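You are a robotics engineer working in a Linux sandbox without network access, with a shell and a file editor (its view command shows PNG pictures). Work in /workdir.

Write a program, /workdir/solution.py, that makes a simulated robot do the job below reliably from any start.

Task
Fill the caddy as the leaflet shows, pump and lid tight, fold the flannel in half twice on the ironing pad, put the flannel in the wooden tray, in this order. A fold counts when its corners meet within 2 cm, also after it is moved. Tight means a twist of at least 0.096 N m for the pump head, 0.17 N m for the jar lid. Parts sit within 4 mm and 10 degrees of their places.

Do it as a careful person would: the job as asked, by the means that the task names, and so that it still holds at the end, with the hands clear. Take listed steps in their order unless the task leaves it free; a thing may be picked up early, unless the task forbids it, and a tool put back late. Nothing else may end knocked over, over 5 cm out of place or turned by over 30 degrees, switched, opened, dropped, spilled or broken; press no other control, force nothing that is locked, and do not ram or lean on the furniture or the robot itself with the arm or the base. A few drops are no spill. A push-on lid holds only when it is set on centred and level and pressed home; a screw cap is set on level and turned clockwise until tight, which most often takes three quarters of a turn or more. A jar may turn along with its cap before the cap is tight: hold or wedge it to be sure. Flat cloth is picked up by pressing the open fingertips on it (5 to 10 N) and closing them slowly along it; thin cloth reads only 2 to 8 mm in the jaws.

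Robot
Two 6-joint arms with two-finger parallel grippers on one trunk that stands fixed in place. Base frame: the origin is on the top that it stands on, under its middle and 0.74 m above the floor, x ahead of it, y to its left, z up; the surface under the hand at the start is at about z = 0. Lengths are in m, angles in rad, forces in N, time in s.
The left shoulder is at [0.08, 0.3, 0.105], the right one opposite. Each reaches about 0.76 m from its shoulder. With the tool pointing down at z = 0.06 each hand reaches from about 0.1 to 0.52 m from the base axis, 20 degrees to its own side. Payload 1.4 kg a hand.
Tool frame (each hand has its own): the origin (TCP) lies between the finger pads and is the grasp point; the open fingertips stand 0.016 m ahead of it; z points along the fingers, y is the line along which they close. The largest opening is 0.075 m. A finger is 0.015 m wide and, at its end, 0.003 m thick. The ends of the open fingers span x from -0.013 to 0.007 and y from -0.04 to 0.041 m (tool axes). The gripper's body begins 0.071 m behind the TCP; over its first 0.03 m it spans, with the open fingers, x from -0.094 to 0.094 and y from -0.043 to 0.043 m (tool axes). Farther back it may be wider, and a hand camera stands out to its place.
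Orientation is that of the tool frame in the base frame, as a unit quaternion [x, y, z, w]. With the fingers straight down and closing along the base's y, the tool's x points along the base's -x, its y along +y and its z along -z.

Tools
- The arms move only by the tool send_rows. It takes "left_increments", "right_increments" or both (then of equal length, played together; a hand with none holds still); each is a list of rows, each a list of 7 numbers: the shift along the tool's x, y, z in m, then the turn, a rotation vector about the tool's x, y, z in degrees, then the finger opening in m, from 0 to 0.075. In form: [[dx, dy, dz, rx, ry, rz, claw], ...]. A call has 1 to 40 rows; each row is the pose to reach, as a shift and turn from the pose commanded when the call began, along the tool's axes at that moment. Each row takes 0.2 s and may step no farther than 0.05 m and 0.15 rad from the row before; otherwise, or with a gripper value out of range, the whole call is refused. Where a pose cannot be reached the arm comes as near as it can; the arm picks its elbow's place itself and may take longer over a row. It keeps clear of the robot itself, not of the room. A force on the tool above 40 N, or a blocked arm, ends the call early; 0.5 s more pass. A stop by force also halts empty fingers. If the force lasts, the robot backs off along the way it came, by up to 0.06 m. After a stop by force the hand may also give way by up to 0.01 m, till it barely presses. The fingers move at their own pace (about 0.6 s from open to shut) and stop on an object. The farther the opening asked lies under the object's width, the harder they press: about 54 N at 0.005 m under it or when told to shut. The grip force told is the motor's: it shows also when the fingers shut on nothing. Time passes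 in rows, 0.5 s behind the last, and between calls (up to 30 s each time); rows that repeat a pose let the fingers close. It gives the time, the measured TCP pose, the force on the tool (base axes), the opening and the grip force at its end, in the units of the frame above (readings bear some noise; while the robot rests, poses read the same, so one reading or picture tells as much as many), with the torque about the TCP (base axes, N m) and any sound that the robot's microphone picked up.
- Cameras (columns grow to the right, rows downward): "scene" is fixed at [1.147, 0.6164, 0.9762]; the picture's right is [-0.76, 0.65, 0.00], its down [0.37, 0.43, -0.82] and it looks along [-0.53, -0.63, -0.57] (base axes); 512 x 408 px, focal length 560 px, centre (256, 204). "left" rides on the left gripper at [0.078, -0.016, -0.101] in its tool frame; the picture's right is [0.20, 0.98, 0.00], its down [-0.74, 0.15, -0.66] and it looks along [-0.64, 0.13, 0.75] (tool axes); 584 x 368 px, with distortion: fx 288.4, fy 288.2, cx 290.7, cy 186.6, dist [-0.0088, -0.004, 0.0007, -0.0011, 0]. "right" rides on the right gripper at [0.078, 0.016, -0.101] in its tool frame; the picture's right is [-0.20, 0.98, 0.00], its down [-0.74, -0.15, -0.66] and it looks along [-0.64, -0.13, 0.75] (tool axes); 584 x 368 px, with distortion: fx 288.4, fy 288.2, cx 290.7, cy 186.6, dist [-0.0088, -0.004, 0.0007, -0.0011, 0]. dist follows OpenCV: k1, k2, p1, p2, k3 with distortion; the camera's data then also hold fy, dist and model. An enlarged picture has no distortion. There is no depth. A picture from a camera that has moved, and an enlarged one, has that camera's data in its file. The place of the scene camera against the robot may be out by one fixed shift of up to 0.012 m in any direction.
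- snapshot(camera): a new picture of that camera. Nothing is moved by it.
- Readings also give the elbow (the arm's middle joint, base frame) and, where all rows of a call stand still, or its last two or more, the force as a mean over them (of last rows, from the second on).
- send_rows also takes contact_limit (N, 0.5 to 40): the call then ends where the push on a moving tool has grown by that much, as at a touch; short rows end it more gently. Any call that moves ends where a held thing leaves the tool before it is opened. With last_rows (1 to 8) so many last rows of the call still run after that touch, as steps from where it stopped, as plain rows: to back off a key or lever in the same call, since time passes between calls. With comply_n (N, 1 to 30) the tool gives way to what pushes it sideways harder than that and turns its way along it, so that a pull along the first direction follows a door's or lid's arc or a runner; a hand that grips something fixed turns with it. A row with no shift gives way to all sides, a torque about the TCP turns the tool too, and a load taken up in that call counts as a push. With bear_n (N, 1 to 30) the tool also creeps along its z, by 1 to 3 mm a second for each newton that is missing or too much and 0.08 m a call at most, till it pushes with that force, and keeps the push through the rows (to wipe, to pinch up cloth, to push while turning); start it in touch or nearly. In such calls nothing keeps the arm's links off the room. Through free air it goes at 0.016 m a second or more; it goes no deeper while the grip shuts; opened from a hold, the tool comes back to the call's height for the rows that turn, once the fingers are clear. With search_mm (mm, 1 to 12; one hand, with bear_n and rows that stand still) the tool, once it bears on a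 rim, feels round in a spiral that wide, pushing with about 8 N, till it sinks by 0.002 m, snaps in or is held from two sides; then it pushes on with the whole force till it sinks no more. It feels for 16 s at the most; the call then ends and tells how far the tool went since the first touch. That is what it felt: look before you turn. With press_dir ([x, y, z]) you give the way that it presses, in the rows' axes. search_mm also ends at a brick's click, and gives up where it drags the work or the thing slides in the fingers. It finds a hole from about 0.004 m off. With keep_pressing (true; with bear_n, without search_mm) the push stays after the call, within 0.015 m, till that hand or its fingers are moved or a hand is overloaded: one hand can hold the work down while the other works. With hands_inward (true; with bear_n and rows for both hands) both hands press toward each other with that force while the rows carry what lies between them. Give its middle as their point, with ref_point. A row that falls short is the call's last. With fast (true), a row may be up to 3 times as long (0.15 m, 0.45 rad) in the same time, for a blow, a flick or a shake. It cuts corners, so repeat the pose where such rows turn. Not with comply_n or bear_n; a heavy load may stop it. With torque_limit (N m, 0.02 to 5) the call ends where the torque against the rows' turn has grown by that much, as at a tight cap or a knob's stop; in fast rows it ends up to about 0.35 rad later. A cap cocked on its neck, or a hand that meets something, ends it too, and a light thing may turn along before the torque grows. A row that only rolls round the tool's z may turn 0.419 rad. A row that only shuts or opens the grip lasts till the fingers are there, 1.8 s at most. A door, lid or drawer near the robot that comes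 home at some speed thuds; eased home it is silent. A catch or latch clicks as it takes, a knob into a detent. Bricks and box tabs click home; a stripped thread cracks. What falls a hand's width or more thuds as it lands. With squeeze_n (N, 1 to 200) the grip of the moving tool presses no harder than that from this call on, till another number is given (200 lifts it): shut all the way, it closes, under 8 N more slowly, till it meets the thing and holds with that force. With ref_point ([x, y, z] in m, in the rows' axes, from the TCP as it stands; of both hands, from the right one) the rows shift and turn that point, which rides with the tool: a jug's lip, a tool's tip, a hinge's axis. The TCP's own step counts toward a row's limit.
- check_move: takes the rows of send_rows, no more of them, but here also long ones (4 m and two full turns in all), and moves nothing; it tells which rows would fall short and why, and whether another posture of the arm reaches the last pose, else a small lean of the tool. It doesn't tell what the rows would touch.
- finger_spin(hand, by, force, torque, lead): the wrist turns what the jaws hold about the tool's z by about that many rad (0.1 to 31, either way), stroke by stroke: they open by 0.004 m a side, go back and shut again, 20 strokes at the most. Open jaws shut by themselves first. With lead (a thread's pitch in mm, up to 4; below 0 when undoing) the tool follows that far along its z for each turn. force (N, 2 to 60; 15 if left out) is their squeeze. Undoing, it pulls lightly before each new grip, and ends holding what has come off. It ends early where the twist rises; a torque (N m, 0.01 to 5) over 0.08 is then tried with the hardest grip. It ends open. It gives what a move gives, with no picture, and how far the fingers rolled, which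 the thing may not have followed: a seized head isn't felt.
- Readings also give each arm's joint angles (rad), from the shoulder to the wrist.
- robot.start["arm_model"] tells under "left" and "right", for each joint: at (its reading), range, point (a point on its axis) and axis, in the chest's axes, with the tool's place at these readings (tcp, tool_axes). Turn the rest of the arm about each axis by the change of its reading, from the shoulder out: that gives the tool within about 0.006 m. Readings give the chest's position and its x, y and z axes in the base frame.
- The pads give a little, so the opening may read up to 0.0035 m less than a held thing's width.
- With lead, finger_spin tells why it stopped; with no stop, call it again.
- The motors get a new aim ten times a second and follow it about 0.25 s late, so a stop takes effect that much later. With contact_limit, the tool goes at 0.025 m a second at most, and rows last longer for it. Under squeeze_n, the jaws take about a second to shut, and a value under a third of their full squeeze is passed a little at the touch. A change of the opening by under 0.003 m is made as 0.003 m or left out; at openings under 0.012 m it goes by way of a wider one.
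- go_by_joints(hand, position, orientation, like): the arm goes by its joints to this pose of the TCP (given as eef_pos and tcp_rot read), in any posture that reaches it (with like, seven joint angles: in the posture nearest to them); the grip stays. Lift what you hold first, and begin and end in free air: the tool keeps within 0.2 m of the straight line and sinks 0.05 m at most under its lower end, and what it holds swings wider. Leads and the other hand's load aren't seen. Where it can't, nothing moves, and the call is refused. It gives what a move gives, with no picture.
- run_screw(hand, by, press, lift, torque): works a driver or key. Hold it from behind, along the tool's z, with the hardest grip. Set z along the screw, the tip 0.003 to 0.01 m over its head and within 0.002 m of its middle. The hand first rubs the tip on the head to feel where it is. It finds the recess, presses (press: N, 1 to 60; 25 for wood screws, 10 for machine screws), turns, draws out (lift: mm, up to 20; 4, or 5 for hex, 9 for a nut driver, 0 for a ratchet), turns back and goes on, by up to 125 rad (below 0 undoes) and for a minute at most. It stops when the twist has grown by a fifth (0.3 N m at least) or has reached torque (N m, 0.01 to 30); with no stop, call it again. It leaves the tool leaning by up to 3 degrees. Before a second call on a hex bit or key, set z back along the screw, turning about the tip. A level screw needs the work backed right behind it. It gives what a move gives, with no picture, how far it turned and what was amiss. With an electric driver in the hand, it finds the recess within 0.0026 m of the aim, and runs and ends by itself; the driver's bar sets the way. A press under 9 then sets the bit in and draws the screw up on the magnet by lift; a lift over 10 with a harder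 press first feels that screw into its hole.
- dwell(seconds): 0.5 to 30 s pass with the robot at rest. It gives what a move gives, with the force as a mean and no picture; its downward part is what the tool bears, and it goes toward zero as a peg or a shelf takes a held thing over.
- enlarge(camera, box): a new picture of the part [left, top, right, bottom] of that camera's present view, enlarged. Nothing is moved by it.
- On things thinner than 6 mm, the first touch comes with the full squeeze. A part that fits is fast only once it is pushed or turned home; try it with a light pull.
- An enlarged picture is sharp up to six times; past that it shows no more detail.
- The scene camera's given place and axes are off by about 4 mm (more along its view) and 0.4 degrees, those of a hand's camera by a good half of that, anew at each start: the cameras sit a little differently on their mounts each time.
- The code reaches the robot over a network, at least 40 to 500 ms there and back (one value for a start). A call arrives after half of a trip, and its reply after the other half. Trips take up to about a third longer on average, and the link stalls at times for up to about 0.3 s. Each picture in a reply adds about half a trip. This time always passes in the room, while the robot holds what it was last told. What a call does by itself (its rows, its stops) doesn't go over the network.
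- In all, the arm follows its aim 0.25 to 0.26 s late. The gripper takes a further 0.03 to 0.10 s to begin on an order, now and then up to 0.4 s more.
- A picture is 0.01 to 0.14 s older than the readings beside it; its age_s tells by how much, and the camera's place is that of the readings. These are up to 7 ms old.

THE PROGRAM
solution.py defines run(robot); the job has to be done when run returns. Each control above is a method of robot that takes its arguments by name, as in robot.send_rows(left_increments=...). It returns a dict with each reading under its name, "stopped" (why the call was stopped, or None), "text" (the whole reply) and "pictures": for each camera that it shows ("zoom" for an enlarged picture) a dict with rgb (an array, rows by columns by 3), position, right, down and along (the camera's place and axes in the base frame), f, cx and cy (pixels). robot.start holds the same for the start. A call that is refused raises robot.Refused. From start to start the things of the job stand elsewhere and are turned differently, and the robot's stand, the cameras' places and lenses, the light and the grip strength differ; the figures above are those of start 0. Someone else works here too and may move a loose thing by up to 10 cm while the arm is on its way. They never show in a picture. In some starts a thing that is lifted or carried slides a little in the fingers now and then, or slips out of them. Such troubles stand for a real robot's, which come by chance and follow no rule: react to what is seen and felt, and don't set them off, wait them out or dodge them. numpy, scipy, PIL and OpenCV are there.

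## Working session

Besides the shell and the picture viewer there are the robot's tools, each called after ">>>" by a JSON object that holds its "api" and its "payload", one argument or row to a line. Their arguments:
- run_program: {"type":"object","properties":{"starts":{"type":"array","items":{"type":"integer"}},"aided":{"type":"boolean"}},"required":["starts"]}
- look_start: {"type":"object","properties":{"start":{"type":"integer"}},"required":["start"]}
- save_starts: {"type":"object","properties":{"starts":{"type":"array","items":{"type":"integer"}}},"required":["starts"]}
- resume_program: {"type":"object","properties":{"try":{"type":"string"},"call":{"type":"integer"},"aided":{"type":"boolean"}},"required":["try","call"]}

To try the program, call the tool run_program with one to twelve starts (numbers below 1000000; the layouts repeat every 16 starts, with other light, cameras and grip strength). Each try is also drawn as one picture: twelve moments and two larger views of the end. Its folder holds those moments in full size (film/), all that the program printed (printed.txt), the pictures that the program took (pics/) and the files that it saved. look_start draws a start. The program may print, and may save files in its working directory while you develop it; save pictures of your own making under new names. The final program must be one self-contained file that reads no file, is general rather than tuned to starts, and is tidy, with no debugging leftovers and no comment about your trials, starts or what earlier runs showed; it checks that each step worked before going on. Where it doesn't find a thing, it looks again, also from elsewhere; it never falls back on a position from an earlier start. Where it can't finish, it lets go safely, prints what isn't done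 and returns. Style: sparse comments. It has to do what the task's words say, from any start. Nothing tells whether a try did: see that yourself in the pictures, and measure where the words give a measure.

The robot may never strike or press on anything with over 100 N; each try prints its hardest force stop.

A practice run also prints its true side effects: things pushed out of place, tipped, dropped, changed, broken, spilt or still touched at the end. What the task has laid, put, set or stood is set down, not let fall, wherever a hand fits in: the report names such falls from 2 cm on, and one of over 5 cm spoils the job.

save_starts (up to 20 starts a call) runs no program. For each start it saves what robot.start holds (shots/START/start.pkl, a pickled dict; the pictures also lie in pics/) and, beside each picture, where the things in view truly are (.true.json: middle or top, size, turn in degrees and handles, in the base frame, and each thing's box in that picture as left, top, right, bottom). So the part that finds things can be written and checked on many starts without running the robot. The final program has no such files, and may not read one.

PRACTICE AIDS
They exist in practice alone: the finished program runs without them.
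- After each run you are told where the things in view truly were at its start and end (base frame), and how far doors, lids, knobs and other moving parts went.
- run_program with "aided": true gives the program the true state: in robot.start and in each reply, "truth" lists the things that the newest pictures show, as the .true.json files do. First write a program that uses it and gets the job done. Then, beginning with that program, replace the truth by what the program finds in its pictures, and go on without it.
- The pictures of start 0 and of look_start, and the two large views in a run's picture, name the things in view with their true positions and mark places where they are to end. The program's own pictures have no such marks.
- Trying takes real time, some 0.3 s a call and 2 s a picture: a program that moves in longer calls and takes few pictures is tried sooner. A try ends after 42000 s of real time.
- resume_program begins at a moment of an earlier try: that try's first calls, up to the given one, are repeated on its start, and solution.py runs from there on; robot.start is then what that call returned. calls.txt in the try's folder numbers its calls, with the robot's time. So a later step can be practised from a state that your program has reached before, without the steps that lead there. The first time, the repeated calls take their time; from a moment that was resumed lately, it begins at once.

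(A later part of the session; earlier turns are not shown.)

```bash
cd /workdir; sed -n 285,320p src/p5_arm.py; cat dev/devutil.py dev/shim.py dev/xe.py dev/xg.py dev/xf.py dev/lib.py dev/res.sh; cat /tmp/t.py
```

```text
    def stroke(self, goal, way=Z):
        """Plans a short stroke down a way to a pose, in which every joint slides and so lags by the same each time."""
        top = shift(16 * MM * way) @ goal
        tops = posed(small(RANDOM.uniform(-3, 3, (200, 6)) * np.repeat((0, DEG), 3)) @ top, tips(top))
        q, (backs, room) = self.joints(goal)[0], self.joints(tops)
        merit = ((backs - q) * np.sign(self.joints(top)[0] - q)).min(1) + np.minimum(room - 0.03, 0)
        beyond = np.outer((0.6, 1, 1, 0.6, 0.25, 0), backs[merit.argmax()] - q)
        self.drive(q + beyond, True)
        return lambda goal: self.drive(self.joints(goal)[0] + beyond + self.lag, True)

    def miss(self, goal, point=TIP):
        return norm((carry(goal, point[None]) - carry(self.pose, point[None])) * [1, 1, 0.5])

    def levers(self, q, point):
        """How a point of the tool shifts and turns with each joint."""
        frames = np.stack(self.true_frames(q)[:6], -3)
        axes = (frames[..., :3, :3] @ np.array(self.AXES)[..., None])[..., 0]
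        return np.concatenate([np.cross(axes, point - place_of(frames)), axes], -1)

    def pressing(self, path, point, forces):
        """The joint aims that follow the path and press on a point with these forces, each soft joint beyond its place."""
        q = self.joints(path)[0]
        beyond = (self.levers(q, point)[..., :3] * forces[:, None]).sum(-1) / self.STIFFNESS
        return q + beyond / np.maximum(abs(beyond).max(1, keepdims=True) / 0.34, 1)

    def bear(self, path, point, forces, lag=0):
        return self.drive(self.pressing(path, point, forces) + lag, True)

    def jaws(self, claw, squeeze=None):
        self.claw, self.gripping = float(min(claw, OPEN)), squeeze is not None
        self.send([[0] * 6 + [self.claw]] * 2, **({'squeeze_n': squeeze} if squeeze else {}))


def straight(A, B):
    return A @ small(np.outer(np.linspace(0, 1, 200), between(A, B)))

import pickle,time,glob
np.set_printoptions(precision=4,suppress=True,linewidth=200)
NAMES={'dispenser bottle':'bottle','hand cream jar':'jar','tealight holder':'holder','red tealight':'tealight','amber glass shade':'shade','soap dish':'dish','slatted soap rest':'rest','honey soap':'soap','jar lid':'lid','bamboo caddy':'caddy','pump block':'block','ironing pad':'pad','wooden tray':'tray','caddy leaflet':'leaflet'}
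def truth_poses(things):
    P={}
    for t in things:
        n=NAMES.get(t['name'])
        if n:
            c=t.get('centre',t.get('top'));P[n]=shift([c[0],c[1],0])@turn(Z,np.radians(t['yaw']-(90 if n in('caddy','leaflet') else 0)))
        if n=='block': P['pump']=shift([c[0],c[1],0.054])@turn(Z,np.radians(t['yaw']-90))
    return P
def draw(w,view,sc=1.5,mask=True):
    im=cv2.resize(view.rgb[:,:,::-1],None,fx=sc,fy=sc,interpolation=cv2.INTER_CUBIC)
    im=(255*(im/255.)**0.8).astype(np.uint8)
    if mask:
        cs=cv2.findContours(view.mask.astype(np.uint8),cv2.RETR_LIST,cv2.CHAIN_APPROX_NONE)[0]
        cv2.drawContours(im,[((c+0.5)*sc).astype(np.int32) for c in cs],-1,(255,255,0),1)
    if not hasattr(view,'seen'): view.seen=w.in_sight(view)
    for name,shape,index,T,J in w.models(view):
        uv=view.project(carry(T,shape.outline(place_of(inv(T)@view.T),index)))
        m=getattr(view,'match',{}).get(name);m=np.ones(len(uv)) if m is None or len(m)!=len(uv) else m
        for u,k in zip(uv,m): cv2.circle(im,tuple((((u+0.5)*sc-0.5)*8).round().astype(int)),7,(0,255,0) if k>0.5 else (255,0,255),-1,cv2.LINE_AA,3)
    return im
def sheet(ims,cols):
    h=max(i.shape[0] for i in ims);w=max(i.shape[1] for i in ims);rows=-(-len(ims)//cols)
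    S=np.zeros((rows*h,cols*w,3),np.uint8)
    for k,i in enumerate(ims): S[k//cols*h:k//cols*h+i.shape[0],k%cols*w:k%cols*w+i.shape[1]]=i
    return S
class Fake:
    def __init__(s,start): s.start=start

def state_of(eyes):
    w=eyes.world
    return dict(world={k:v for k,v in vars(w).items() if k!='arms'},eyes={k:v for k,v in vars(eyes).items() if k not in('robot','world','whole')},
        arms={n:{k:({a:b for a,b in v.items() if a!='pictures'} if k=='reply' else v) for k,v in vars(a).items() if k not in('robot','world','body_skin')} for n,a in w.arms.items()})
def rebuild(d,robot=None,whole=None):
    w=Map();vars(w).update(d['world'])
    e=Eyes.__new__(Eyes);vars(e).update(d['eyes'],robot=robot,world=w,whole=whole and View(whole,'scene'))
    for n,v in d['arms'].items():
        a=Arm.__new__(Arm);vars(a).update(v,robot=robot,world=w,body_skin=np.vstack([skin(p,14) for p in hand_pieces(1 if n=='right' else -1)]));w.arms[n]=a
    return w,e,w.arms['right'],w.arms['left']
def load_look(folder,k):
    d=pickle.load(open('%s/look%03d.pkl'%(folder,k),'rb'));w,e,R,L=rebuild(d['state'])
    vs=[]
    for c,p in d['views']:
        calls=[int(l.split()[0]) for l in open(folder+'/calls.txt') if l.split()[-1] in('enlarge','snapshot')]
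        files=sorted([f for f in glob.glob(folder+'/pics/*.png') if '/000_' not in f],key=lambda f:int(f.split('/')[-1].split('_')[0]))
        fs=[files[calls.index(p['call'])-len(calls)]] if 'call' in p else [folder+'/pics/000_%s.png'%c.split()[0]]
        p['rgb']=cv2.imread(fs[0])[:,:,::-1];vs.append(View(p,c))
    return w,e,R,L,vs,d['truth']

# ======== dev shim
import os, sys, time, pickle, traceback
LOG=open('log.txt','w');STATE=dict(calls=0,truth={},t=0,pic=0)
def log(*a):
    print('[%d %.0f]'%(STATE['calls'],STATE['t']),*a,file=LOG,flush=True)
class Spy:
    def __init__(s,robot): s.r=robot;s.start=robot.start;s.Refused=robot.Refused;s.note(robot.start)
    def note(s,r):
        if r.get('truth'):
            for t in r['truth']: STATE['truth'][t['name']]=t
        STATE['t']=r.get('time',STATE['t'])
    def __getattr__(s,n):
        f=getattr(s.r,n)
        def g(**k):
            if STATE['t']>STATE.get('cap',2300): raise TimeoutError('cap')
            r=f(**k);STATE['calls']+=1;s.note(r)
            for c,p in (r.get('pictures') or {}).items(): p['file']=os.path.abspath('pics/%03d_%s.png'%(STATE['calls'],c));p['call']=STATE['calls']
            if n not in('snapshot','enlarge'):
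                hs=[h for h in('left','right') if h+'_increments' in k] or [k.get('hand','right')]
                rows=k.get(hs[0]+'_increments',[])
                extra=[l for l in r['text'].split('\n') if not l.startswith(('left_','right_','time','chest','right joints allow','left joints allow'))]
                log('  ',n,len(rows),{a:(np.round(b,2).tolist() if isinstance(b,list) else b) for a,b in k.items() if 'incr' not in a},
                    *['%s p%s F%s M%s w%.1f g%.0f'%(h[0],(np.array(r[h+'_eef_pos'])*1000).round(1),np.array(r[h+'_wrist_force']),np.array(r[h+'_torque']),r[h+'_gripper_width']*1000,r[h+'_gripper_force']) for h in hs],r['stopped'] or '',' | '.join(extra)[:400])
            return r
        return g
def errors(w):
    out=[]
    for t in STATE['truth'].values():
        n=NAMES.get(t['name'],'pump' if t['name']=='pump head' else None)
        if n in w.things and n not in('leaflet','pad','tray'):
            h={'pump':0}.get(n,t['size'][2]/2);c=carry(w[n],h*Z[None])[0];e=(c-t['centre'])*1000
            if n=='pump': e[2]=(w[n][2,3]+0.040-t['foot_top_z'][1])*1000;e[:2]=0
            if norm(e)>2.5: out.append('%s%s'%(n,e.round(0).astype(int)))
    return ' '.join(out)
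_vinit=View.__init__
def vinit(s,p,c): _vinit(s,p,c);s.picture=p
View.__init__=vinit
def ckpt(eyes,tag=''):
    pickle.dump(dict(state_of(eyes),whole=eyes.whole.picture,S=STATE),open('ckpt%d.pkl'%STATE['calls'],'wb'));log('CKPT',STATE['calls'],tag)
def resume(robot,path):
    d=pickle.load(open(path,'rb'));STATE.update(d['S'])
    return rebuild(d,robot,d['whole'])
def tr(*names):
    return ' '.join('%s%s y%.0f t%.0f'%(n.split()[-1],(np.array(t['centre'])*1000).round().astype(int),t['yaw'],t['tilt']) for n,t in STATE['truth'].items() if any(k in n for k in names))
_look=Eyes.look
def look(self,views,pushed=None):
    pickle.dump(dict(state=state_of(self),truth=STATE['truth'],views=[(v.camera,{k:x for k,x in v.picture.items() if k!='rgb'}) for v in views]),open('look%03d.pkl'%(STATE['pic']+1),'wb'))
    t0=time.process_time();m=_look(self,views,pushed);w=self.world
    held=[a.held for a in w.arms.values() if a.held]
    STATE['pic']+=1
    log('look#%d'%STATE['pic'],'cpu %.1f'%(time.process_time()-t0),'MOVED %s'%list(m) if m else '',' || '.join(' '.join('%s%.0f'%(n[:3],10*a.mean()) for n,a in v.match.items()) for v in views),'ERR',errors(w))
    cv2.imwrite('look%03d.jpg'%STATE['pic'],sheet([draw(w,v,1.3) for v in views[:2]],2),[cv2.IMWRITE_JPEG_QUALITY,85])
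    return m
Eyes.look=look
def traced(cls,*names):
    for n in names:
        def mk(n,f):
            def g(self,*a,**k):
                t0=time.process_time();log('>',n,*[x for x in a if isinstance(x,(str,float,int))]);r=f(self,*a,**k)
                show=lambda x:('Grip(m%.1f pitch%.0f yaw%.0f side%d way%s)'%(x.merit*1000,x.pitch/DEG,np.degrees(np.arctan2(-x.tool[0,1],x.tool[1,1])),x.side,x.way.round(1)) if isinstance(x,Grip) else ' '.join(map(show,x)) if isinstance(x,tuple) else str(place_of(x)) if isinstance(x,np.ndarray) and x.shape==(4,4) else str(x))
                log('<',n,show(r),'cpu %.1f'%(time.process_time()-t0))
                if n in('survey','install','bring'): ckpt(self.eyes,n)
                return r
            return g
        if hasattr(cls,n): setattr(cls,n,mk(n,getattr(cls,n)))
traced(Caddy,'survey','plan','grasp','sweep','bring','release','install')

_run=run
def run(robot):
    try: globals().get('experiment',_run)(Spy(robot))
    except Exception:
        log(traceback.format_exc());print(traceback.format_exc()[-90:])
SHOTS=[]
def I(x): return str((np.array(x)*1000).round().astype(int).tolist()).replace(' ','')
def variant():
    if not STATE['truth']: return -1
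    C=np.array([[324,-249],[297,-300],[319,-263],[293,-262],[310,-254],[309,-246],[305,-259],[294,-261],[331,-259],[312,-304],[322,-287],[331,-239],[309,-305],[327,-246],[329,-242],[299,-311]])
    return int(norm(C-np.array(STATE['truth']['flannel']['centre'][:2])*1000,axis=1).argmin())
def keep(rgb,tag):
    im=cv2.resize(rgb[:,:,::-1],(358,286),interpolation=cv2.INTER_AREA);cv2.putText(im,tag,(3,14),0,0.5,(0,0,255),1);SHOTS.append(im)
    cv2.imwrite('shots.jpg',sheet(SHOTS,4))
def tcorners(): return np.array(STATE['truth']['flannel']['own_corners']) if 'flannel' in STATE['truth'] else np.zeros((4,3))
def cshot(F,tag,view=None):
    view=view or F.eyes.around(F.world['pad'],.17,.1);keep(view.rgb,tag);c=tcorners();B=np.array(F.axes);log('#',tag,I(c))
    pickle.dump(dict(state=state_of(F.eyes),picture=view.picture,corners=c,tag=tag),open('shot%03d.pkl'%STATE['calls'],'wb'))
    if tag=='first_fold': log('@ F1',I([B@(c[3]-c[0]),B@(c[2]-c[1])]))
    if tag in('second_fold','to_tray','square'): log('@',tag[:3].upper(),I([B@(c[i]-c.mean(0))*[1,-1] for i in(2,1,0,3)]),'**%.0f**'%(1000*norm(c[:,None,:2]-c[:,:2],axis=-1).max()))
_outline=Flannel.outline
def outline(self,*names):
    _z=self.eyes.zoom;got=[];self.eyes.zoom=lambda p:got.append(_z(p)) or got[0]
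    try: return _outline(self,*names)
    finally:
        del self.eyes.zoom
        if len(names)==1: cshot(self,STATE.pop('stage','held'),got[0]);ckpt(self.eyes)
Flannel.outline=outline
def staged(n):
    f=getattr(Flannel,n)
    def g(self,*a):
        log('>',n,*[I(x) for x in a[1:]]);f(self,*a);STATE['stage']=n
    setattr(Flannel,n,g)
for n in('first_fold','second_fold','to_tray','square'): staged(n)
_pinch=Flannel.pinch
def pinch(self,arm,T,*a):
    _pinch(self,arm,T,*a);log('@ nip',arm.name[0],I(np.array(self.axes)@(arm.tip-tips(T))),'w%.1f'%(arm.width*1000))
Flannel.pinch=pinch
_corner=Outline.corner
def corner(self,guess,inward,*a):
    r=_corner(self,guess,inward,*a);log('corner',I(r),'from guess',I(np.array(inward)@(r-guess)));return r
Outline.corner=corner
_letgo=Flannel.let_go
def let_go(self,arms,*a):
    if STATE.get('more'): cshot(self,'laid')
    _letgo(arms,*a)
Flannel.let_go=let_go
_scoop=Flannel.scoop
def scoop(self,arm,T,*a):
    _scoop(self,arm,T,*a);log('@ nip',arm.name[0],I(np.array(self.axes)@(arm.tip-tips(T))),'w%.1f'%(arm.width*1000))
Flannel.scoop=scoop
_ti0=Trouble.__init__
def ti0(s,m): log('@ !!',m);_ti0(s,m)
Trouble.__init__=ti0

def TT(): return {NAMES.get(n,'pump' if n=='pump head' else n):t for n,t in STATE['truth'].items()}
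def dyaw(a,b): return TT()[a]['yaw']-TT()[b]['yaw'] if a in TT() else 0
def caddy_at(): return I(STATE['truth']['bamboo caddy']['centre'][:2])+'%.0f'%STATE['truth']['bamboo caddy']['yaw'] if STATE['truth'] else ''
_lower=Caddy.lower
def lower(self,part,target):
    name=self.arm.held;STATE['stirs']=0
    t=STATE['t'];ok=_lower(self,part,target);T=inv(target())@self.world[name]
    log('@ LOW',name[:4],'s%d'%STATE['stirs'],'ok' if ok else 'FAIL',I(T[:3,3]),'t%.0f'%(tilt_of(T)/DEG),caddy_at());return ok
Caddy.lower=lower
_stir=Caddy.stir
def stir(self,part,target,*a):
    STATE['stirs']=STATE.get('stirs',0)+1;_stir(self,part,target,*a);log('   stirred',(place_of(inv(target())@self.world[self.arm.held])*1000).round(1))
Caddy.stir=stir
_stroke=Arm.stroke
def stroke(self,g,way=Z):
    f=_stroke(self,g,way);log('   stroke0 miss',((self.tip-tips(g))*1000).round(1))
    def again(g): f(g);log('   stroke miss',((self.tip-tips(g))*1000).round(1));STATE['goal']=g
    return again
Arm.stroke=stroke
_jaws=Arm.jaws
def jaws(self,claw,squeeze=None):
    a=self.tip;_jaws(self,claw,squeeze)
    if squeeze and 'goal' in STATE: log('@ GR',((a-tips(STATE['goal']))*1000).round(1),'%.1f'%((self.tip-tips(STATE['goal']))[2]*1000))
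Arm.jaws=jaws
_twist=Caddy.twist
def twist(self,a,push):
    name=self.arm.held;d=dyaw(name,PARTS[name].base);r=_twist(self,a,push)
    log('@ TW',name,'%.0f N%.0f'%(a/DEG,push),r,'before %.0f'%(d%360),caddy_at());return r
Caddy.twist=twist
def report():
    T=TT()
    if not T: return
    c=T['caddy'];C=shift(np.array(c['centre'])*[1,1,0])@turn(Z,np.radians(c['yaw']-90));out=[]
    for n,p in PARTS.items():
        root=n
        while PARTS[root].base!='caddy': root=PARTS[root].base
        if n in T: out.append('%s%s'%(n[:3],I(np.r_[(carry(inv(C),np.array([T[n]['centre']]))[0]-np.array(PARTS[root].seat)*MM)[:2],T[n]['foot_top_z'][1]])))
    log('@ END',*out,'nozzle %.0f'%(T['pump']['yaw']-c['yaw']),caddy_at())
_finish=Flannel.finish
def finish(self):
    report();STATE['stage']='flat';_finish(self);log('@ DONE')
Flannel.finish=finish
_ins=Caddy.install
def ins(self,n): _ins(self,n);log('@ T',n[:4],'%.0f'%STATE['t'])
Caddy.install=ins

def offs(F):
    c=tcorners();B=np.array(F.axes);return np.array([B@(c[i]-c.mean(0))*[1,-1] for i in(2,1,0,3)])
def scoop2(arm,T,width,inner,more,push):
    claws=np.r_[np.arange(width-6*MM,13*MM,-6*MM),0,0,0];w=np.maximum(claws,11*MM);l0=np.arcsin(abs(T[2,1]))
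    ls=l0+more*DEG*(width-w)/(width-11*MM)
    path=np.array([shift((width*np.cos(l0)-wi*np.cos(l))/2*inner-(width*np.sin(l0)-wi*np.sin(l))/2*Z)@leaned(T,inner,(l-l0)/DEG) for wi,l in zip(w,ls)])
    arm.glide(raised(T,8*MM),8*MM);arm.settle(raised(T,6*MM),END,MM,2)
    arm.bear(raised(T,np.array([3,0,0,0,0])*MM),tips(T),down((0,2,4,6,7)))
    arm.claw,arm.gripping=0,True
    aims=arm.pressing(path,tips(path)[:,None],down([7]*len(path))+np.outer(np.minimum(np.arange(1,len(path)+1)/2,1),push*inner))
    for _ in range(5):
        rest=claws<=max(arm.width-3*MM,0)
        if arm.send(np.c_[np.array(arm.rows(aims[rest]))[:,:6],claws[rest]].tolist(),True,squeeze_n=40): break
    arm.bear(np.array([arm.pose]*3),arm.tip,down((4,1,0)))
def trial(F,kind,outline):
    arm,(u,v)=F.left,F.axes;before=offs(F)
    end=outline.corner(outline.extent(u,39)[0]-0.072*(u-v),(u,-v),(40,40),45)
    d,p,lean=dict(B=(-v,0.04*u-0.029*v,18),C=(-v,0.04*u-0.027*v,25),D=(-v,0.04*u-0.029*v,14),E=(unit(u-v),0.036*unit(u-v),22),F=(-v,0.04*u-0.017*v,45),G=(-v,0.11*u-0.027*v,25))[kind]
    T=leaned(posed(aimed(heading(d)+np.pi/2,0),at_height(end+p,23+37.5*np.sin(lean*DEG))),d,lean)
    T=arm.within_reach(T[None])[0];T=posed(T,at_height(tips(T),23+37.5*abs(T[2,1])));lean=np.degrees(np.arcsin(abs(T[2,1])))
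    F.hover(arm,T,OPEN)
    if kind in'BEG': _pinch(F,arm,T,OPEN,d,8,3)
    else: scoop2(arm,T,OPEN,d,dict(C=0,D=18,F=0)[kind],dict(C=4,D=3,F=4)[kind])
    nip=(arm.tip-tips(T))@d*1000;w=arm.width*1000;p0=arm.tip+(place_of(F.world['pad'])+0.085*Y-arm.tip)*[0,1,0]
    F.carry({arm:[shift(0.03*Z-0.015*d)@arm.pose]});arm.command=arm.reading
    key=lambda a,z,l:leaned(posed(aimed(heading(d)+np.pi/2,0),at_height(p0-a*MM*d,z)),d,l)
    F.carry({arm:[posed(leaned(arm.pose,d,12),at_height(arm.tip+0.03*d,150)),key(-80,180,35)]},18*MM)
    keep(F.eyes.around(F.world['pad'],.15,.15).rgb,kind+' hang')
    F.carry({arm:[key(*k) for k in((-80,137,35),(-45,97,35),(-13,62,27),(0,39,20))]},11*MM)
    _letgo([arm],0.04,0.05);F.stand_clear();STATE['stage']=kind
    outline=F.outline('pad');middle,F.u,size=outline.extent(F.u,30);c=tcorners();spread_=1000*norm(c[:,None,:2]-c[:,:2],axis=-1).max()
    log('@ TRY',kind,'l%.0f n%.0f w%.1f'%(lean,nip,w),I(offs(F)-before),'**%.0f**'%spread_)
    return outline,spread_
def experiment(robot):
    world=Map();eyes=Eyes(robot,world);R,L=Arm(robot,'right',world),Arm(robot,'left',world);V=variant();STATE['cap']=330
    log('@ V',V);STATE['stage']='flat'
    Caddy(world,eyes,R).survey();F=Flannel(world,eyes,R,L)
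    def trials(outline):
        SHOTS[:]=SHOTS[-1:];R.go(posed(aimed(-70*DEG,0),at_height(R.foot+(0.08,-0.15,0),170)));F.stand_clear=lambda:L.go(posed(aimed(0,0),at_height(L.foot+(0.22,-0.12,0),125)))
        for k in range(4):
            outline,s=trial(F,('BCDEFG' if V<6 else 'BFDGCE')[(V+k)%6],outline)
            if s>45: break
        raise SystemError('done')
    F.to_tray=trials
    with suppress(SystemError): F.finish()
import glob,pickle,json,time,sys,os
exec(''.join(open(f).read() for f in sorted(glob.glob('/workdir/src/p*.py'))))
exec(open('/workdir/dev/devutil.py').read())
#!/bin/bash
cd /workdir; date; for d in $(ls -d runs/$1_* | sort -t t -k3 -n); do echo "${d##*start} $(grep -E "@ ($2)|Trace|Error|Trouble" $d/log.txt | sed 's/^[^@]*@//' | tr '\n' ' ')"; done
exec(open('/workdir/dev/lib.py').read())
import pickle,sys
f=sys.argv[1]
for k in range(int(sys.argv[2]),int(sys.argv[3])+1):
    d=pickle.load(open('%s/look%03d.pkl'%(f,k+1),'rb'));t0=pickle.load(open('%s/look%03d.pkl'%(f,k),'rb'))['truth']
    print(k,' '.join('%s%s y%.0f t%.0f'%(n.split()[-1],(np.array(t['centre'])*1000).round().astype(int),t['yaw'],t['tilt']) for n,t in t0.items() if any(a in n for a in sys.argv[4:])))
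```

View /workdir/start0/pics/000_scene.png

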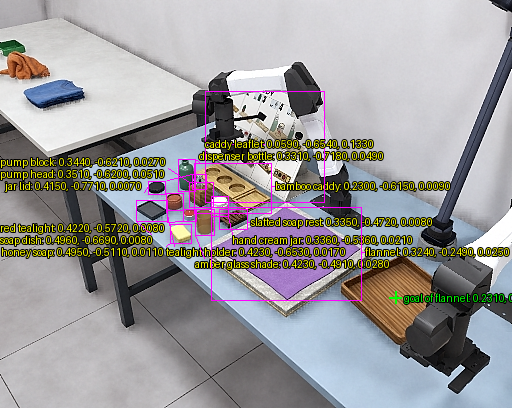

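```bash
cd /workdir; dev/res.sh 042 'TW pump' | sed 's/TW pump//g; s/before/b/g' | cut -c1-900
```

```text
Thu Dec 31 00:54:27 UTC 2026
96   130 N8 0.04 b 327 [230,-613]90   40 N8 0.09 b 199 [230,-613]90   145 N8 0.06 b 159 [230,-613]90   145 N8 0.06 b 14 [230,-613]90   65 N8 0.01 b 230 [229,-613]90   145 N22 0.08 b 165 [229,-613]90   20 N8 0.03 b 20 [229,-613]90   150 N22 0.19 b 1 [229,-613]90   85 N22 0.16 b 328 [229,-613]90   145 N8 0.1 b 327 [229,-613]90   20 N8 0.12 b 327 [229,-613]90   20 N8 0.22 b 328 [240,-620]96 [1057 1690] Traceback (most recent call last):     raise Trouble('the %s does not go into its place' % arm.held) <run_path>.Trouble: the holder does not go into its place Traceback (most recent call last): ZeroDivisionError: float division by zero 
97   135 N8 0.02 b 345 [178,-658]90   70 N8 0.1 b 213 [178,-658]90   145 N8 -0.03 b 143 [181,-667]91   145 N8 -0.06 b 1 [185,-678]91   70 N8 0.04 b 217 [185,-678]91   140 N22 0.06 b 148 [185,-678]91   140 N22 0.04 b 8 [196,-702]91   55 N22 0.23 b 345 [196,-701]91   20 N8 0.13 b 345 [196,-702]91   130 N8 0.15 b 345 [199,-714]91   20 N8 0.09 b 344 [199,-713]91   20 N8 0.11 b 344 [201,-731]91   27 N8 0.07 b 345 [201,-731]91   32 N8 0.16 b 345 [201,-731]91   31 N8 0.09 b 345 [201,-731]91   34 N8 0.21 b 345 [201,-731]91   33 N8 0.15 b 346 [196,-749]90 
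98   130 N8 0.05 b 12 [230,-614]90   55 N8 0.02 b 244 [230,-614]90   150 N8 0.04 b 190 [230,-615]90   145 N8 0.08 b 42 [230,-615]90   65 N8 0.06 b 259 [230,-615]90   145 N22 0.05 b 195 [230,-615]90   145 N22 0.21 b 49 [230,-615]90   60 N22 0.19 b 12 [230,-615]90   150 N8 0.1 b 12 [230,-615]90   29 N8 0.11 b 12 [230,-615]90 [368 641] Traceback (most recent call last): ZeroDivisionError: float division by zero 
99   130 N8 0.05 b 79 [232,-609]91   60 N8 0.04 b 310 [232,-609]91   145 N8 0.04 b 250 [231,-609]91   150 N8 0.08 b 106 [231,-609]91   60 N8 0.05 b 317 [231,-609]91   150 N22 0.02 b 256 [231,-609]91   150 N22 0.27 b 107 [231,-609]91   65 N22 0.13 b 81 [231,-609]91   145 N8 0.06 b 80 [231,-609]91   27 N8 0.14 b 80 [231,-609]91 
100   120 N8 0.1 b 30 [226,-617]91   65 N8 0.03 b 272 [226,-617]91   145 N8 0.03 b 206 [226,-617]91   140 N8 0.06 b 62 [226,-616]91   70 N8 0.09 b 283 [226,-616]91   145 N22 0.01 b 212 [226,-616]91   145 N22 0.15 b 67 [226,-615]91   85 N22 0.17 b 30 [226,-615]91   140 N8 0.03 b 30 [226,-615]91   20 N8 0.15 b 30 [226,-615]91   15 N8 0.07 b 31 [226,-615]91 [522 893] Traceback (most recent call last):     raise Trouble('the %s does not go into its place' % arm.held) <run_path>.Trouble: the soap does not go into its place Traceback (most recent call last): ZeroDivisionError: float division by zero 
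101   130 N8 0.04 b 2 [230,-614]90   60 N8 0.04 b 236 [230,-614]90   150 N8 0.06 b 176 [230,-614]90   150 N8 0.03 b 27 [230,-614]90   55 N8 -0.01 b 237 [230,-614]90   150 N22 0.1 b 183 [230,-614]90   150 N22 0.2 b 32 [230,-614]90   65 N22 0.14 b 3 [230,-614]90   150 N8 0.1 b 2 [230,-613]90   28 N8 0.1 b 3 [230,-613]90 
102   125 N8 -0.02 b 296 [230,-610]92   40 N8 0.07 b 173 [230,-610]92   150 N8 0.07 b 134 [230,-610]92   45 N8 0.05 b 348 [230,-610]92   150 N8 0.06 b 305 [230,-610]92   150 N22 0.06 b 156 [231,-612]92   55 N22 0.21 b 7 [231,-612]92   150 N22 -0.12 b 313 [234,-624]92 
103   130 N8 0.07 b 18 [230,-613]90   40 N8 0.01 b 249 [230,-613]90   145 N8 0.05 b 210 [230,-613]90   145 N8 0.12 b 65 [230,-613]90   65 N8 0.0 b 281 [230,-613]90   145 N22 0.04 b 216 [230,-613]90   145 N22 0.2 b 71 [230,-613]90   75 N22 0.17 b 18 [230,-613]90   145 N8 0.05 b 18 [230,-613]90   31 N8 0.11 b 18 [230,-613]90 
104   115 N8 0.0 b 41 [232,-627]90   60 N8 0.0 b 288 [232,-627]90   140 N8 0.04 b 228 [232,-627]90   140 N8 0.06 b 88 [232,-627]90   75 N8 0.04 b 309 [232,-627]90   140 N22 0.04 b 234 [232,-627]90   145 N22 0.11 b 94 [232,-627]90   90 N22 0.12 b 41 [232,-627]90   140 N22 0.26 b 41 [232,-627]90   20 N8 0.1 b 41 [232,-627]90   22 N8 0.17 b 41 [232,-627]90 
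105   105 N8 0.02 b 35 [180,-664]90   65 N8 0.02 b 291 [180,-664]90   135 N8 -0.01 b 228 [180,-664]90   20 N8 0.05 b 94 [180,-664]90   135 N8 0.0 b 74 [180,-664]90   65 N8 0.12 b 300 [180,-664]90   135 N22 0.04 b 236 [180,-664]90   25 N8 0.0 b 102 [180,-664]90   135 N22 0.24 b 77 [180,-664]90   65 N22 0.17 b 35 [179,-664]90   135 N8 0.17 b 35 [179,-664]90   25 N8 0.19 b 36 [179,-664]90   23 N8 0.1 b 36 [179,-664]90 [554 923] Traceback (most recent call last):     raise Trouble('the %s does not go into its place' % arm.held) <run_path>.Trouble: the soap does not go into its place Traceback (most recent call last): ZeroDivisionError: float division by zero 
106   135 N8 0.03 b 2 [180,-663]90   75 N8 0.04 b 230 [180,-663]90   140 N8 -0.01 b 157 [180,-663]90   140 N8 0.1 b 21 [179,-663]90   80 N8 0.04 b 241 [179,-663]90   140 N22 0.07 b 160 [179,-663]90   25 N8 0.15 b 22 [179,-663]90   140 N22 0.1 b 14 [179,-663]90   65 N22 0.33 b 2 [179,-663]90   140 N8 0.09 b 2 [179,-663]90   29 N8 0.1 b 2 [179,-663]90 
107   135 N8 0.05 b 314 [225,-605]90   40 N8 -0.08 b 182 [228,-612]91   150 N8 0.08 b 143 [228,-611]91   150 N8 0.09 b 358 [228,-611]91   60 N8 -0.03 b 210 [230,-616]91   150 N22 -0.04 b 151 [231,-619]92   145 N22 0.21 b 2 [232,-620]92   85 N22 0.21 b 315 [231,-620]91   145 N8 0.16 b 315 [231,-620]91   13 N8 0.14 b 315 [231,-620]91 [389 750] Traceback (most recent call last):     raise Trouble('the %s does not go into its place' % arm.held) <run_path>.Trouble: the dish does not go into its place Traceback (most recent call last): ZeroDivisionError: float division by zero 
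```

```bash
cd /workdir; dev/res.sh 042 'TW lid' | sed 's/TW lid//g; s/before/b/g' | cut -c1-700; ls runs | tail -14
```

```text
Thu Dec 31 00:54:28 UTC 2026
96   75 N8 0.06 b 180 [240,-620]96 [1057 1690] Traceback (most recent call last):     raise Trouble('the %s does not go into its place' % arm.held) <run_path>.Trouble: the holder does not go into its place Traceback (most recent call last): ZeroDivisionError: float division by zero 
97   95 N8 0.08 b 24 [195,-747]90   135 N8 0.07 b 294 [195,-747]90   135 N8 0.08 b 163 [195,-747]89   135 N36 None b 35 [191,-750]90   135 N32 0.19 b 282 [191,-750]90   135 N32 0.14 b 204 [191,-749]90   135 N32 0.34 b 204 [191,-749]90 
98   100 N8 0.03 b 244 [230,-615]90   135 N8 0.1 b 148 [230,-614]90   135 N8 0.03 b 19 [230,-614]90   140 N36 0.14 b 248 [230,-614]90   135 N36 0.43 b 109 [230,-614]90   140 N36 0.43 b 64 [230,-614]90 [368 641] Traceback (most recent call last): ZeroDivisionError: float division by zero 
99   130 N8 0.08 b 359 [231,-609]91   140 N8 0.08 b 242 [231,-609]91   140 N8 0.02 b 110 [231,-609]91   140 N36 0.07 b 357 [231,-609]91   140 N36 0.25 b 216 [235,-603]89 
100   145 N8 0.02 b 18 [226,-615]91   150 N8 0.02 b 244 [226,-615]91   150 N8 0.06 b 106 [226,-614]91   150 N36 0.28 b 329 [226,-614]91   150 N36 0.34 b 198 [226,-614]91 [522 893] Traceback (most recent call last):     raise Trouble('the %s does not go into its place' % arm.held) <run_path>.Trouble: the soap does not go into its place Traceback (most recent call last): ZeroDivisionError: float division by zero 
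101   100 N8 0.1 b 17 [230,-613]90   135 N8 0.07 b 278 [230,-613]90   135 N8 0.01 b 151 [230,-613]90   135 N36 0.11 b 18 [230,-613]90   135 N36 0.48 b 243 [230,-612]90   135 N36 0.3 b 197 [230,-612]90 
102   80 N8 0.06 b 19 [233,-621]96   95 N8 0.02 b 299 [233,-621]96   95 N8 0.08 b 212 [234,-621]96   95 N8 0.02 b 130 [234,-621]96   95 N8 0.03 b 48 [235,-621]96   95 N36 0.14 b 324 [235,-621]96   95 N36 0.39 b 228 [235,-621]96   95 N36 0.23 b 198 [236,-618]96 
103   75 N8 0.1 b 204 [229,-613]90   150 N8 0.07 b 137 [229,-613]90   150 N8 0.05 b 351 [229,-613]90   150 N36 0.08 b 205 [229,-612]90   150 N36 0.27 b 56 [229,-612]90 
104   140 N8 0.06 b 354 [231,-627]90   140 N8 0.07 b 224 [231,-627]90   140 N8 0.05 b 84 [231,-627]90   140 N36 0.16 b 307 [231,-627]90   135 N36 0.19 b 178 [231,-626]90   135 N36 0.16 b 174 [231,-626]90   135 N36 0.17 b 174 [231,-626]90   130 N36 0.06 b 175 [231,-626]90   130 N36 0.26 b 174 [231,-626]90 
105   130 N8 0.04 b 49 [179,-664]90   145 N8 0.09 b 281 [179,-664]90   145 N8 0.01 b 145 [179,-662]89   150 N36 0.18 b 9 [179,-659]89   155 N36 0.19 b 229 [174,-649]87   155 N36 0.23 b 228 [174,-649]87 [554 923] Traceback (most recent call last):     raise Trouble('the %s does not go into its place' % arm.held) <run_path>.Trouble: the soap does not go into its place Traceback (most recent call last): ZeroDivisionError: float division by zero 
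106   155 N8 0.05 b 50 [179,-663]90   155 N8 0.06 b 273 [179,-663]90   150 N8 0.06 b 124 [179,-663]90   150 N36 0.18 b 346 [180,-662]89   150 N36 0.22 b 230 [180,-662]89 
107   70 N8 0.04 b 359 [231,-620]91   125 N8 0.09 b 298 [231,-620]91   125 N8 0.05 b 177 [231,-620]91   125 N8 0.09 b 60 [231,-620]91   125 N36 0.28 b 299 [231,-619]91   125 N36 0.31 b 181 [231,-619]91 [389 750] Traceback (most recent call last):     raise Trouble('the %s does not go into its place' % arm.held) <run_path>.Trouble: the dish does not go into its place Traceback (most recent call last): ZeroDivisionError: float division by zero 
041_start93
041_start94
042_start100
042_start101
042_start102
042_start103
042_start104
042_start105
042_start106
042_start107
042_start96
042_start97
042_start98
042_start99
```

```bash
cd /workdir; grep -n "TW pump" runs/042_start97/log.txt | head -8; awk '/TW pump 70 N8 0.1/{f=1} f{print} /TW pump 145 N8 -0.06/{exit}' runs/042_start97/log.txt | cut -c1-260
```

```text
141:[107 229] @ TW pump 135 N8 0.02 before 345 [178,-658]90
161:[119 253] @ TW pump 70 N8 0.1 before 213 [178,-658]90
181:[131 282] @ TW pump 145 N8 -0.03 before 143 [181,-667]91
207:[146 316] @ TW pump 145 N8 -0.06 before 1 [185,-678]91
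234:[163 351] @ TW pump 70 N8 0.04 before 217 [185,-678]91
254:[175 380] @ TW pump 140 N22 0.06 before 148 [185,-678]91
276:[187 410] @ TW pump 140 N22 0.04 before 8 [196,-702]91
305:[207 451] @ TW pump 55 N22 0.23 before 345 [196,-701]91
[119 253] @ TW pump 70 N8 0.1 before 213 [178,-658]90
[119 253] > release bottle
[120 254]    send_rows 2 {} r p[ 162.8 -769.8  129.1] F[ 0.1  0.3 -0.8] M[-0.03 -0.02 -0.04] w69.7 g0  
[121 256]    send_rows 5 {} r p[ 162.9 -767.4  173.8] F[ 2.2 -2.2  1.7] M[-0.01  0.   -0.02] w69.7 g0  
[121 256] < release None cpu 0.0
[121 256] > sweep pump
[121 256] < sweep 2.5307274153917776 Grip(m10.1 pitch38 yaw-10 side0 way[0. 0. 1.]) cpu 0.2
[121 256] > grasp pump
[122 263]    send_rows 30 {} r p[ 145.5 -780.9  184.1] F[ 0.3 -3.5  2.7] M[ 0.01  0.03 -0.03] w69.7 g0  
[124 263] look#30 cpu 0.5  bot8 dis6 hol6 tea8 jar8 soa5 blo4 sha7 pum8 lid6 fin10 || cad10 fla10 pad10 lea10 bot8 dis9 res10 hol8 tea7 jar6 soa10 blo4 sha7 pum8 lid9 ERR bottle[-9  5  0] jar[-10   8   0] holder[-9  7 -1] tealight[-10   8   0] shade[-10   8  -
[125 266]    send_rows 6 {} r p[ 142.8 -780.9  146.1] F[-0.4 -3.7  1.9] M[ 0.1   0.03 -0.04] w69.7 g0  
[125 266]    stroke0 miss [ 0.5  1.9 -1.2]
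[127 266] look#31 cpu 0.4  cad10 bot8 dis7 hol7 tea8 jar6 soa7 blo4 sha7 pum7 lid6 fin10 || cad10 lea9 bot9 blo3 pum8 ERR bottle[-9  5  0] jar[-10   8   0] holder[-9  7 -1] tealight[-10   8   0] shade[-10   8  -1] dish[-9  7  0] rest[-10   7   0] soap[-10   8 
[128 270]    send_rows 6 {} r p[ 143.2 -784.   136.4] F[ 0.  -6.8  1.5] M[ 0.02  0.03 -0.03] w69.7 g0  
[128 270]    stroke miss [ 0.7 -1.1  0.4]
[129 272]    send_rows 2 {'squeeze_n': 200} r p[ 143.3 -783.6  136. ] F[0.4 0.1 0.5] M[-0.05 -0.01  0.  ] w29.8 g53  
[129 272] @ GR [ 0.7 -1.1  0.4] 0.1
[129 272] < grasp True cpu 1.1
[130 280]    send_rows 37 {} r p[ 160.  -773.8  129.2] F[-5.1 10.8  2.7] M[-0.04 -0.01 -0.03] w29.8 g53  
[131 282]    send_rows 5 {} r p[ 163.  -781.7  134. ] F[ 3.5 -8.9  3.1] M[-0.07 -0.09  0.05] w29.8 g53  
[131 282] @ TW pump 145 N8 -0.03 before 143 [181,-667]91
[131 282] > release bottle
[132 283]    send_rows 2 {} r p[ 162.9 -782.   134.9] F[-1.6  2.7 -2.2] M[-0.2  -0.1   0.09] w69.8 g0  
[133 285]    send_rows 5 {} r p[ 182.3 -758.9  167.3] F[-1.9  1.  -1.4] M[0.05 0.   0.02] w69.8 g0  
[133 285] < release None cpu 0.0
[133 285] > sweep pump
[133 285] < sweep 2.5307274153917776 Grip(m10.2 pitch38 yaw-10 side0 way[0. 0. 1.]) cpu 0.1
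[133 285] > grasp pump
[134 292]    send_rows 28 {} r p[ 143.9 -781.8  183.4] F[ 1.7  9.5 -3.8] M[-0.03  0.06 -0.09] w69.8 g0  
[136 292] look#32 cpu 0.4  bot0 dis6 hol5 tea8 jar8 soa5 blo4 sha7 pum4 lid6 fin10 || cad5 fla10 pad10 lea10 bot1 dis9 res10 hol8 tea7 jar6 soa10 blo5 sha7 pum4 lid9 ERR bottle[-10  12   0] jar[-10   8   0] holder[-9  7 -1] tealight[-10   8   0] shade[-10   8 
[137 295]    send_rows 6 {} r p[ 147.6 -784.7  147.9] F[ 0.1  0.7 -0.8] M[ 0.01  0.06 -0.05] w69.8 g0  
[137 295]    stroke0 miss [ 1.7 -0.2  1.4]
[139 295] look#33 cpu 0.3  cad8 bot1 dis6 hol5 tea9 jar7 soa7 blo4 sha7 pum4 lid6 fin10 || cad4 bot0 blo4 pum4 ERR bottle[-9 11  0] jar[-10   8   0] holder[-9  7 -1] tealight[-10   8   0] shade[-10   8  -1] dish[-9  7  0] rest[-10   7   0] soap[-10   8   0] li
[140 298]    send_rows 6 {} r p[ 145.4 -785.   135.5] F[-0.1 -2.5  0.8] M[ 0.01  0.02 -0.01] w69.8 g0  
[140 298]    stroke miss [-0.6 -0.9  1.1]
[141 300]    send_rows 6 {} r p[ 145.9 -785.7  138.9] F[ 0.4  6.3 -3. ] M[0.   0.05 0.  ] w69.8 g0  
[141 300]    stroke miss [-0.1 -1.9  5.2]
[142 302]    send_rows 6 {} r p[ 145.8 -784.   137.9] F[-0.5 -7.1  1.6] M[ 0.07  0.07 -0.06] w69.8 g0  
[142 302]    stroke miss [-0.1 -0.2  4.2]
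[143 304]    send_rows 6 {} r p[ 147.7 -785.1  132.7] F[-0.5 -4.   1.3] M[ 0.04  0.04 -0.01] w69.8 g0  
[143 304]    stroke miss [ 1.6 -0.9 -0.7]
[144 306]    send_rows 2 {'squeeze_n': 200} r p[ 146.9 -785.9  133.3] F[ 0.  -3.5  1.2] M[ 0.02  0.03 -0.03] w30.1 g52  
[144 306] @ GR [ 1.6 -0.9 -0.7] -0.5
[144 306] < grasp True cpu 0.9
[145 314]    send_rows 37 {} r p[ 166.5 -786.   127.2] F[-3.6  7.6  2.4] M[-0.25 -0.05 -0.06] w30.0 g51  
[146 316]    send_rows 5 {} r p[ 169.7 -792.2  131.1] F[-5.7 10.5 -1.5] M[-0.44 -0.15  0.01] w30.0 g52  
[146 316] @ TW pump 145 N8 -0.06 before 1 [185,-678]91
```

```bash
cd /workdir; dev/res.sh 042 'LOW (rest|dish|soap|teal)' | sed 's/LOW //g; s/\[[0-9]*,-[0-9]*\][0-9]* / /g' | cut -c1-330; for r in 041 040 039 038 037 036; do echo $r; dev/res.sh $r 'LOW (rest)' | sed 's/LOW //g; s/\[[0-9]*,-[0-9]*\][0-9]* / /g' | cut -c1-100 | grep rest; done
```

```text
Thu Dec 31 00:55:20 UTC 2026
96 [1057 1690] Traceback (most recent call last):     raise Trouble('the %s does not go into its place' % arm.held) <run_path>.Trouble: the holder does not go into its place Traceback (most recent call last): ZeroDivisionError: float division by zero 
97  dish s0 ok [0,-1,2] t0   dish s0 ok [0,0,1] t1   rest s2 ok [-1,1,2] t1   teal s0 ok [-2,0,1] t0   soap s0 ok [-1,1,0] t0  
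98 [368 641] Traceback (most recent call last): ZeroDivisionError: float division by zero 
99  dish s0 ok [1,-1,1] t0   dish s0 ok [0,-1,1] t0   rest s0 ok [1,0,1] t1   teal s0 ok [-1,1,2] t1   soap s0 ok [-1,0,2] t0  
100  dish s0 ok [1,-1,1] t1   dish s0 ok [1,1,1] t0   rest s1 ok [1,0,0] t1   teal s0 ok [-2,-3,-3] t5   soap s0 FAIL [0,-1,6] t0   soap s0 FAIL [-1,-1,6] t0   soap s0 FAIL [-1,0,6] t0   soap s0 FAIL [-1,0,5] t0  [522 893] Traceback (most recent call last):     raise Trouble('the %s does not go into its place' % arm.held) <run_p
101  dish s0 ok [1,1,2] t0   rest s0 ok [0,0,2] t1   teal s2 ok [0,-1,2] t0   soap s0 ok [0,0,2] t1  
102  teal s0 ok [-1,1,1] t1  
103  dish s0 ok [0,0,1] t0   dish s0 ok [0,1,0] t1   rest s0 ok [1,1,1] t0   teal s0 ok [0,-1,2] t0   soap s0 ok [1,1,1] t0  
104  dish s0 ok [1,2,1] t1   rest s0 ok [1,1,2] t0   teal s0 ok [-1,0,1] t1   soap s0 ok [0,0,1] t0  
105  dish s1 ok [0,-1,0] t0   rest s3 FAIL [-1,3,3] t1   rest s3 FAIL [2,1,5] t1   rest s1 ok [1,10,1] t0   teal s0 ok [2,-3,-3] t1   soap s0 FAIL [2,-1,5] t1   soap s0 FAIL [1,0,6] t0   soap s0 FAIL [-1,2,6] t0   soap s0 FAIL [0,0,6] t0  [554 923] Traceback (most recent call last):     raise Trouble('the %s does not go into its
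106  dish s0 ok [1,1,0] t0   dish s0 ok [1,0,1] t0   rest s0 ok [1,0,1] t0   teal s3 FAIL [0,-1,3] t0   teal s3 FAIL [0,2,4] t1   teal s3 FAIL [1,1,3] t0   teal s3 FAIL [1,2,4] t1   teal s0 FAIL [-2,-1,4] t3   teal s0 ok [1,0,1] t1   teal s0 ok [-1,-1,0] t1   soap s0 ok [-1,0,2] t0  
107  dish s0 FAIL [5,-7,7] t1   dish s0 FAIL [3,-5,4] t1   dish s0 FAIL [2,-2,4] t1   dish s0 FAIL [1,-3,4] t0  [389 750] Traceback (most recent call last):     raise Trouble('the %s does not go into its place' % arm.held) <run_path>.Trouble: the dish does not go into its place Traceback (most recent call last): ZeroDivisionErro
041
040
039
67  rest s0 ok [0,1,0] t0   rest s0 ok [1,0,0] t0   rest s0 ok [0,0,0] t0   rest s0 ok [0,1,0] t0  [
73  rest s0 ok [0,0,1] t0  [103 147] Traceback (most recent call last):     raise Trouble(reason) <r
038
51  rest s18 FAIL [1,-1,4] t0   rest s18 FAIL [1,0,4] t0   rest s18 FAIL [0,0,7] t0   rest s0 ok [1,
037
036
2  rest o0.0 p 4.7 6.3 1.3 ok [0,1,1] t1  
9  rest o1.5 p 4.0 5.1 3.5 3.3 3.4 5.3 5.6 FAIL [2,-1,6] t1   rest o0.0 p 4.9 4.7 0.7 ok [0,1,0] t0 
10  rest o0.0 p 0.8 ok [1,0,1] t0  
15  rest o1.5 p 5.6 5.8 5.8 5.8 5.3 5.2 5.3 FAIL [4,3,5] t1   rest o0.0 p 1.4 ok [0,0,1] t0  
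```

```bash
cd /workdir; awk '/> install rest/{f=1} f{print} /@ T rest/{exit}' runs/042_start100/log.txt | cut -c1-330 | tail -22;  awk '/> install rest/{f=1} f{print} /@ T rest/{exit}' runs/042_start105/log.txt | cut -c1-330 | tail -20
```

```text
[425 752]    send_rows 6 {} r p[ 220.4 -512.    55.9] F[ 0.4 -0.9  0.4] M[-0.01  0.05 -0.03] w44.0 g34  
[425 752]    stroke0 miss [ 0.6 -1.1  2.8]
[427 752] look#93 cpu 0.6  cad9 fla10 pad10 lid7 dis6 res9 hol6 tea5 jar8 blo9 sha3 || cad9 fla10 lea8 lid10 dis8 hol9 ERR bottle[8 0 0] jar[7 1 0] holder[8 0 0] tealight[7 1 0] shade[ 7  2 -1] dish[8 1 0] rest[8 1 0] soap[9 2 0] lid[7 1 0] caddy[7 1 0] block[8 1 0]
[428 755]    send_rows 6 {} r p[ 219.7 -511.6   48.2] F[-0.7  1.  -0.1] M[ 0.04  0.04 -0.05] w44.0 g34  
[428 755]    stroke miss [-0.6 -0.4  0.4]
[429 756]    send_rows 6 {} r p[ 220.6 -510.9   41.3] F[1.1 0.9 5.2] M[ 0.1   0.1  -0.01] w44.0 g33  
[430 764]    send_rows 34 {} r p[ 219.4 -510.8   42.3] F[ 0.1 -1.   0.9] M[ 0.02 -0.03  0.05] w44.0 g34  
[430 764]    stirred [0.5 0.8 4. ]
[432 764] look#94 cpu 1.8  cad10 fla10 pad10 lid6 dis5 res9 hol6 tea3 jar7 blo4 sha1 || cad9 fla10 lea9 lid9 dis7 hol9 ERR bottle[9 1 0] jar[8 0 0] holder[8 1 0] tealight[7 1 0] shade[ 7  2 -1] dish[8 0 0] rest[12  1 -5] soap[9 2 0] lid[8 1 0] caddy[8 1 0] block[8 1 0]
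[433 768]    send_rows 6 {} r p[ 217.7 -511.    41.5] F[ 0.7 -0.8 -0.6] M[-0.07  0.01 -0.02] w44.0 g34  
[435 768] look#95 cpu 0.3  cad9 fla10 pad10 lid7 dis5 res9 hol5 tea6 jar9 soa4 blo9 sha3 || cad8 fla10 pad10 lea9 lid10 dis4 hol9 ERR bottle[8 1 0] jar[8 0 0] holder[8 1 0] tealight[7 1 0] shade[ 7  2 -1] dish[8 0 0] rest[11  1 -4] soap[9 2 0] lid[8 1 0] caddy[8 1 0] block[8 1 0]
[435 768] @ LOW rest s1 ok [1,0,0] t1 [226,-615]91
[435 768] < bring None cpu 3.9
[435 768] CKPT 435 bring
[435 768] > release dish
[436 770]    send_rows 2 {} r p[ 218.2 -510.4   41.1] F[ 0.3  0.5 -0.2] M[-0.03  0.02  0.  ] w52.1 g0  
[437 772]    send_rows 5 {} r p[ 218.9 -511.2   83.9] F[-0.2  0.3 -1.2] M[ 0.    0.01 -0.02] w52.1 g0  
[437 772] < release None cpu 0.0
[439 772] look#96 cpu 0.4  cad8 fla10 pad8 bot0 lid6 dis7 res7 hol6 tea6 jar8 soa5 blo10 sha6 fin9 || cad8 fla10 pad10 lea9 lid10 dis8 res5 hol9 ERR bottle[8 1 0] jar[8 0 0] holder[8 1 0] tealight[7 1 0] shade[ 7  2 -1] dish[8 1 0] rest[11  1 -4] soap[9 2 0] lid[8 1 0] caddy[8 1 0] block[8 1 0]
[439 772] < install None cpu 5.3
[439 772] CKPT 439 install
[439 772] @ T rest 772
[457 792] look#96 cpu 0.4  cad9 fla10 pad9 lid8 dis4 res10 hol7 tea7 jar9 soa6 blo9 sha7 || cad9 fla10 pad10 lid9 dis6 res10 hol9 ERR 
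[458 795]    send_rows 6 {} r p[ 175.2 -545.7   44. ] F[-0.3  0.1  1.8] M[ 0.02  0.01 -0.05] w44.1 g34  
[458 795]    stroke miss [ 0.5  0.6 -0.2]
[459 797]    send_rows 6 {} r p[ 174.  -546.1   40.2] F[0.4 0.3 6.6] M[0.07 0.18 0.01] w44.1 g34  
[460 804]    send_rows 34 {} r p[ 175.6 -547.8   39.8] F[-0.1  1.1  0.4] M[ 0.01 -0.01  0.04] w44.5 g35  
[460 804]    stirred [1.5 1.1 5.1]
[462 804] look#97 cpu 2.2  cad9 fla10 pad10 lid8 dis3 res10 hol7 tea7 jar9 soa7 blo10 sha8 || cad9 fla10 pad10 lid9 dis5 res8 hol9 ERR rest[12  0 -6]
[463 809]    send_rows 6 {} r p[ 174.9 -547.2   39.3] F[-0.2  0.4  0.8] M[ 0.01  0.03 -0.02] w44.5 g35  
[465 809] look#98 cpu 0.7  cad9 fla10 pad10 lid8 dis4 res10 hol7 tea7 jar9 soa6 blo10 sha8 || cad9 fla10 pad10 lid9 dis6 res7 hol9 ERR rest[12  0 -5]
[465 809] @ LOW rest s1 ok [1,10,1] t0 [177,-652]87
[465 809] < bring None cpu 13.5
[465 809] CKPT 465 bring
[465 809] > release dish
[466 811]    send_rows 2 {} r p[ 175.5 -548.5   39.4] F[ 0.9 -0.6  1. ] M[ 0.04  0.05 -0.01] w52.1 g0  
[467 813]    send_rows 5 {} r p[ 176.3 -548.3   82.9] F[ 1.2  0.1 -0.9] M[-0.05 -0.01 -0.01] w52.4 g0  
[467 813] < release None cpu 0.0
[469 813] look#99 cpu 0.4  cad10 fla10 pad10 bot10 lid8 dis7 res5 hol7 tea6 jar9 soa6 blo10 sha7 fin10 || cad9 fla10 pad10 lid9 dis4 res8 hol9 ERR rest[ 1  0 -3]
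[469 813] < install None cpu 15.0
[469 813] CKPT 469 install
[469 813] @ T rest 813
```

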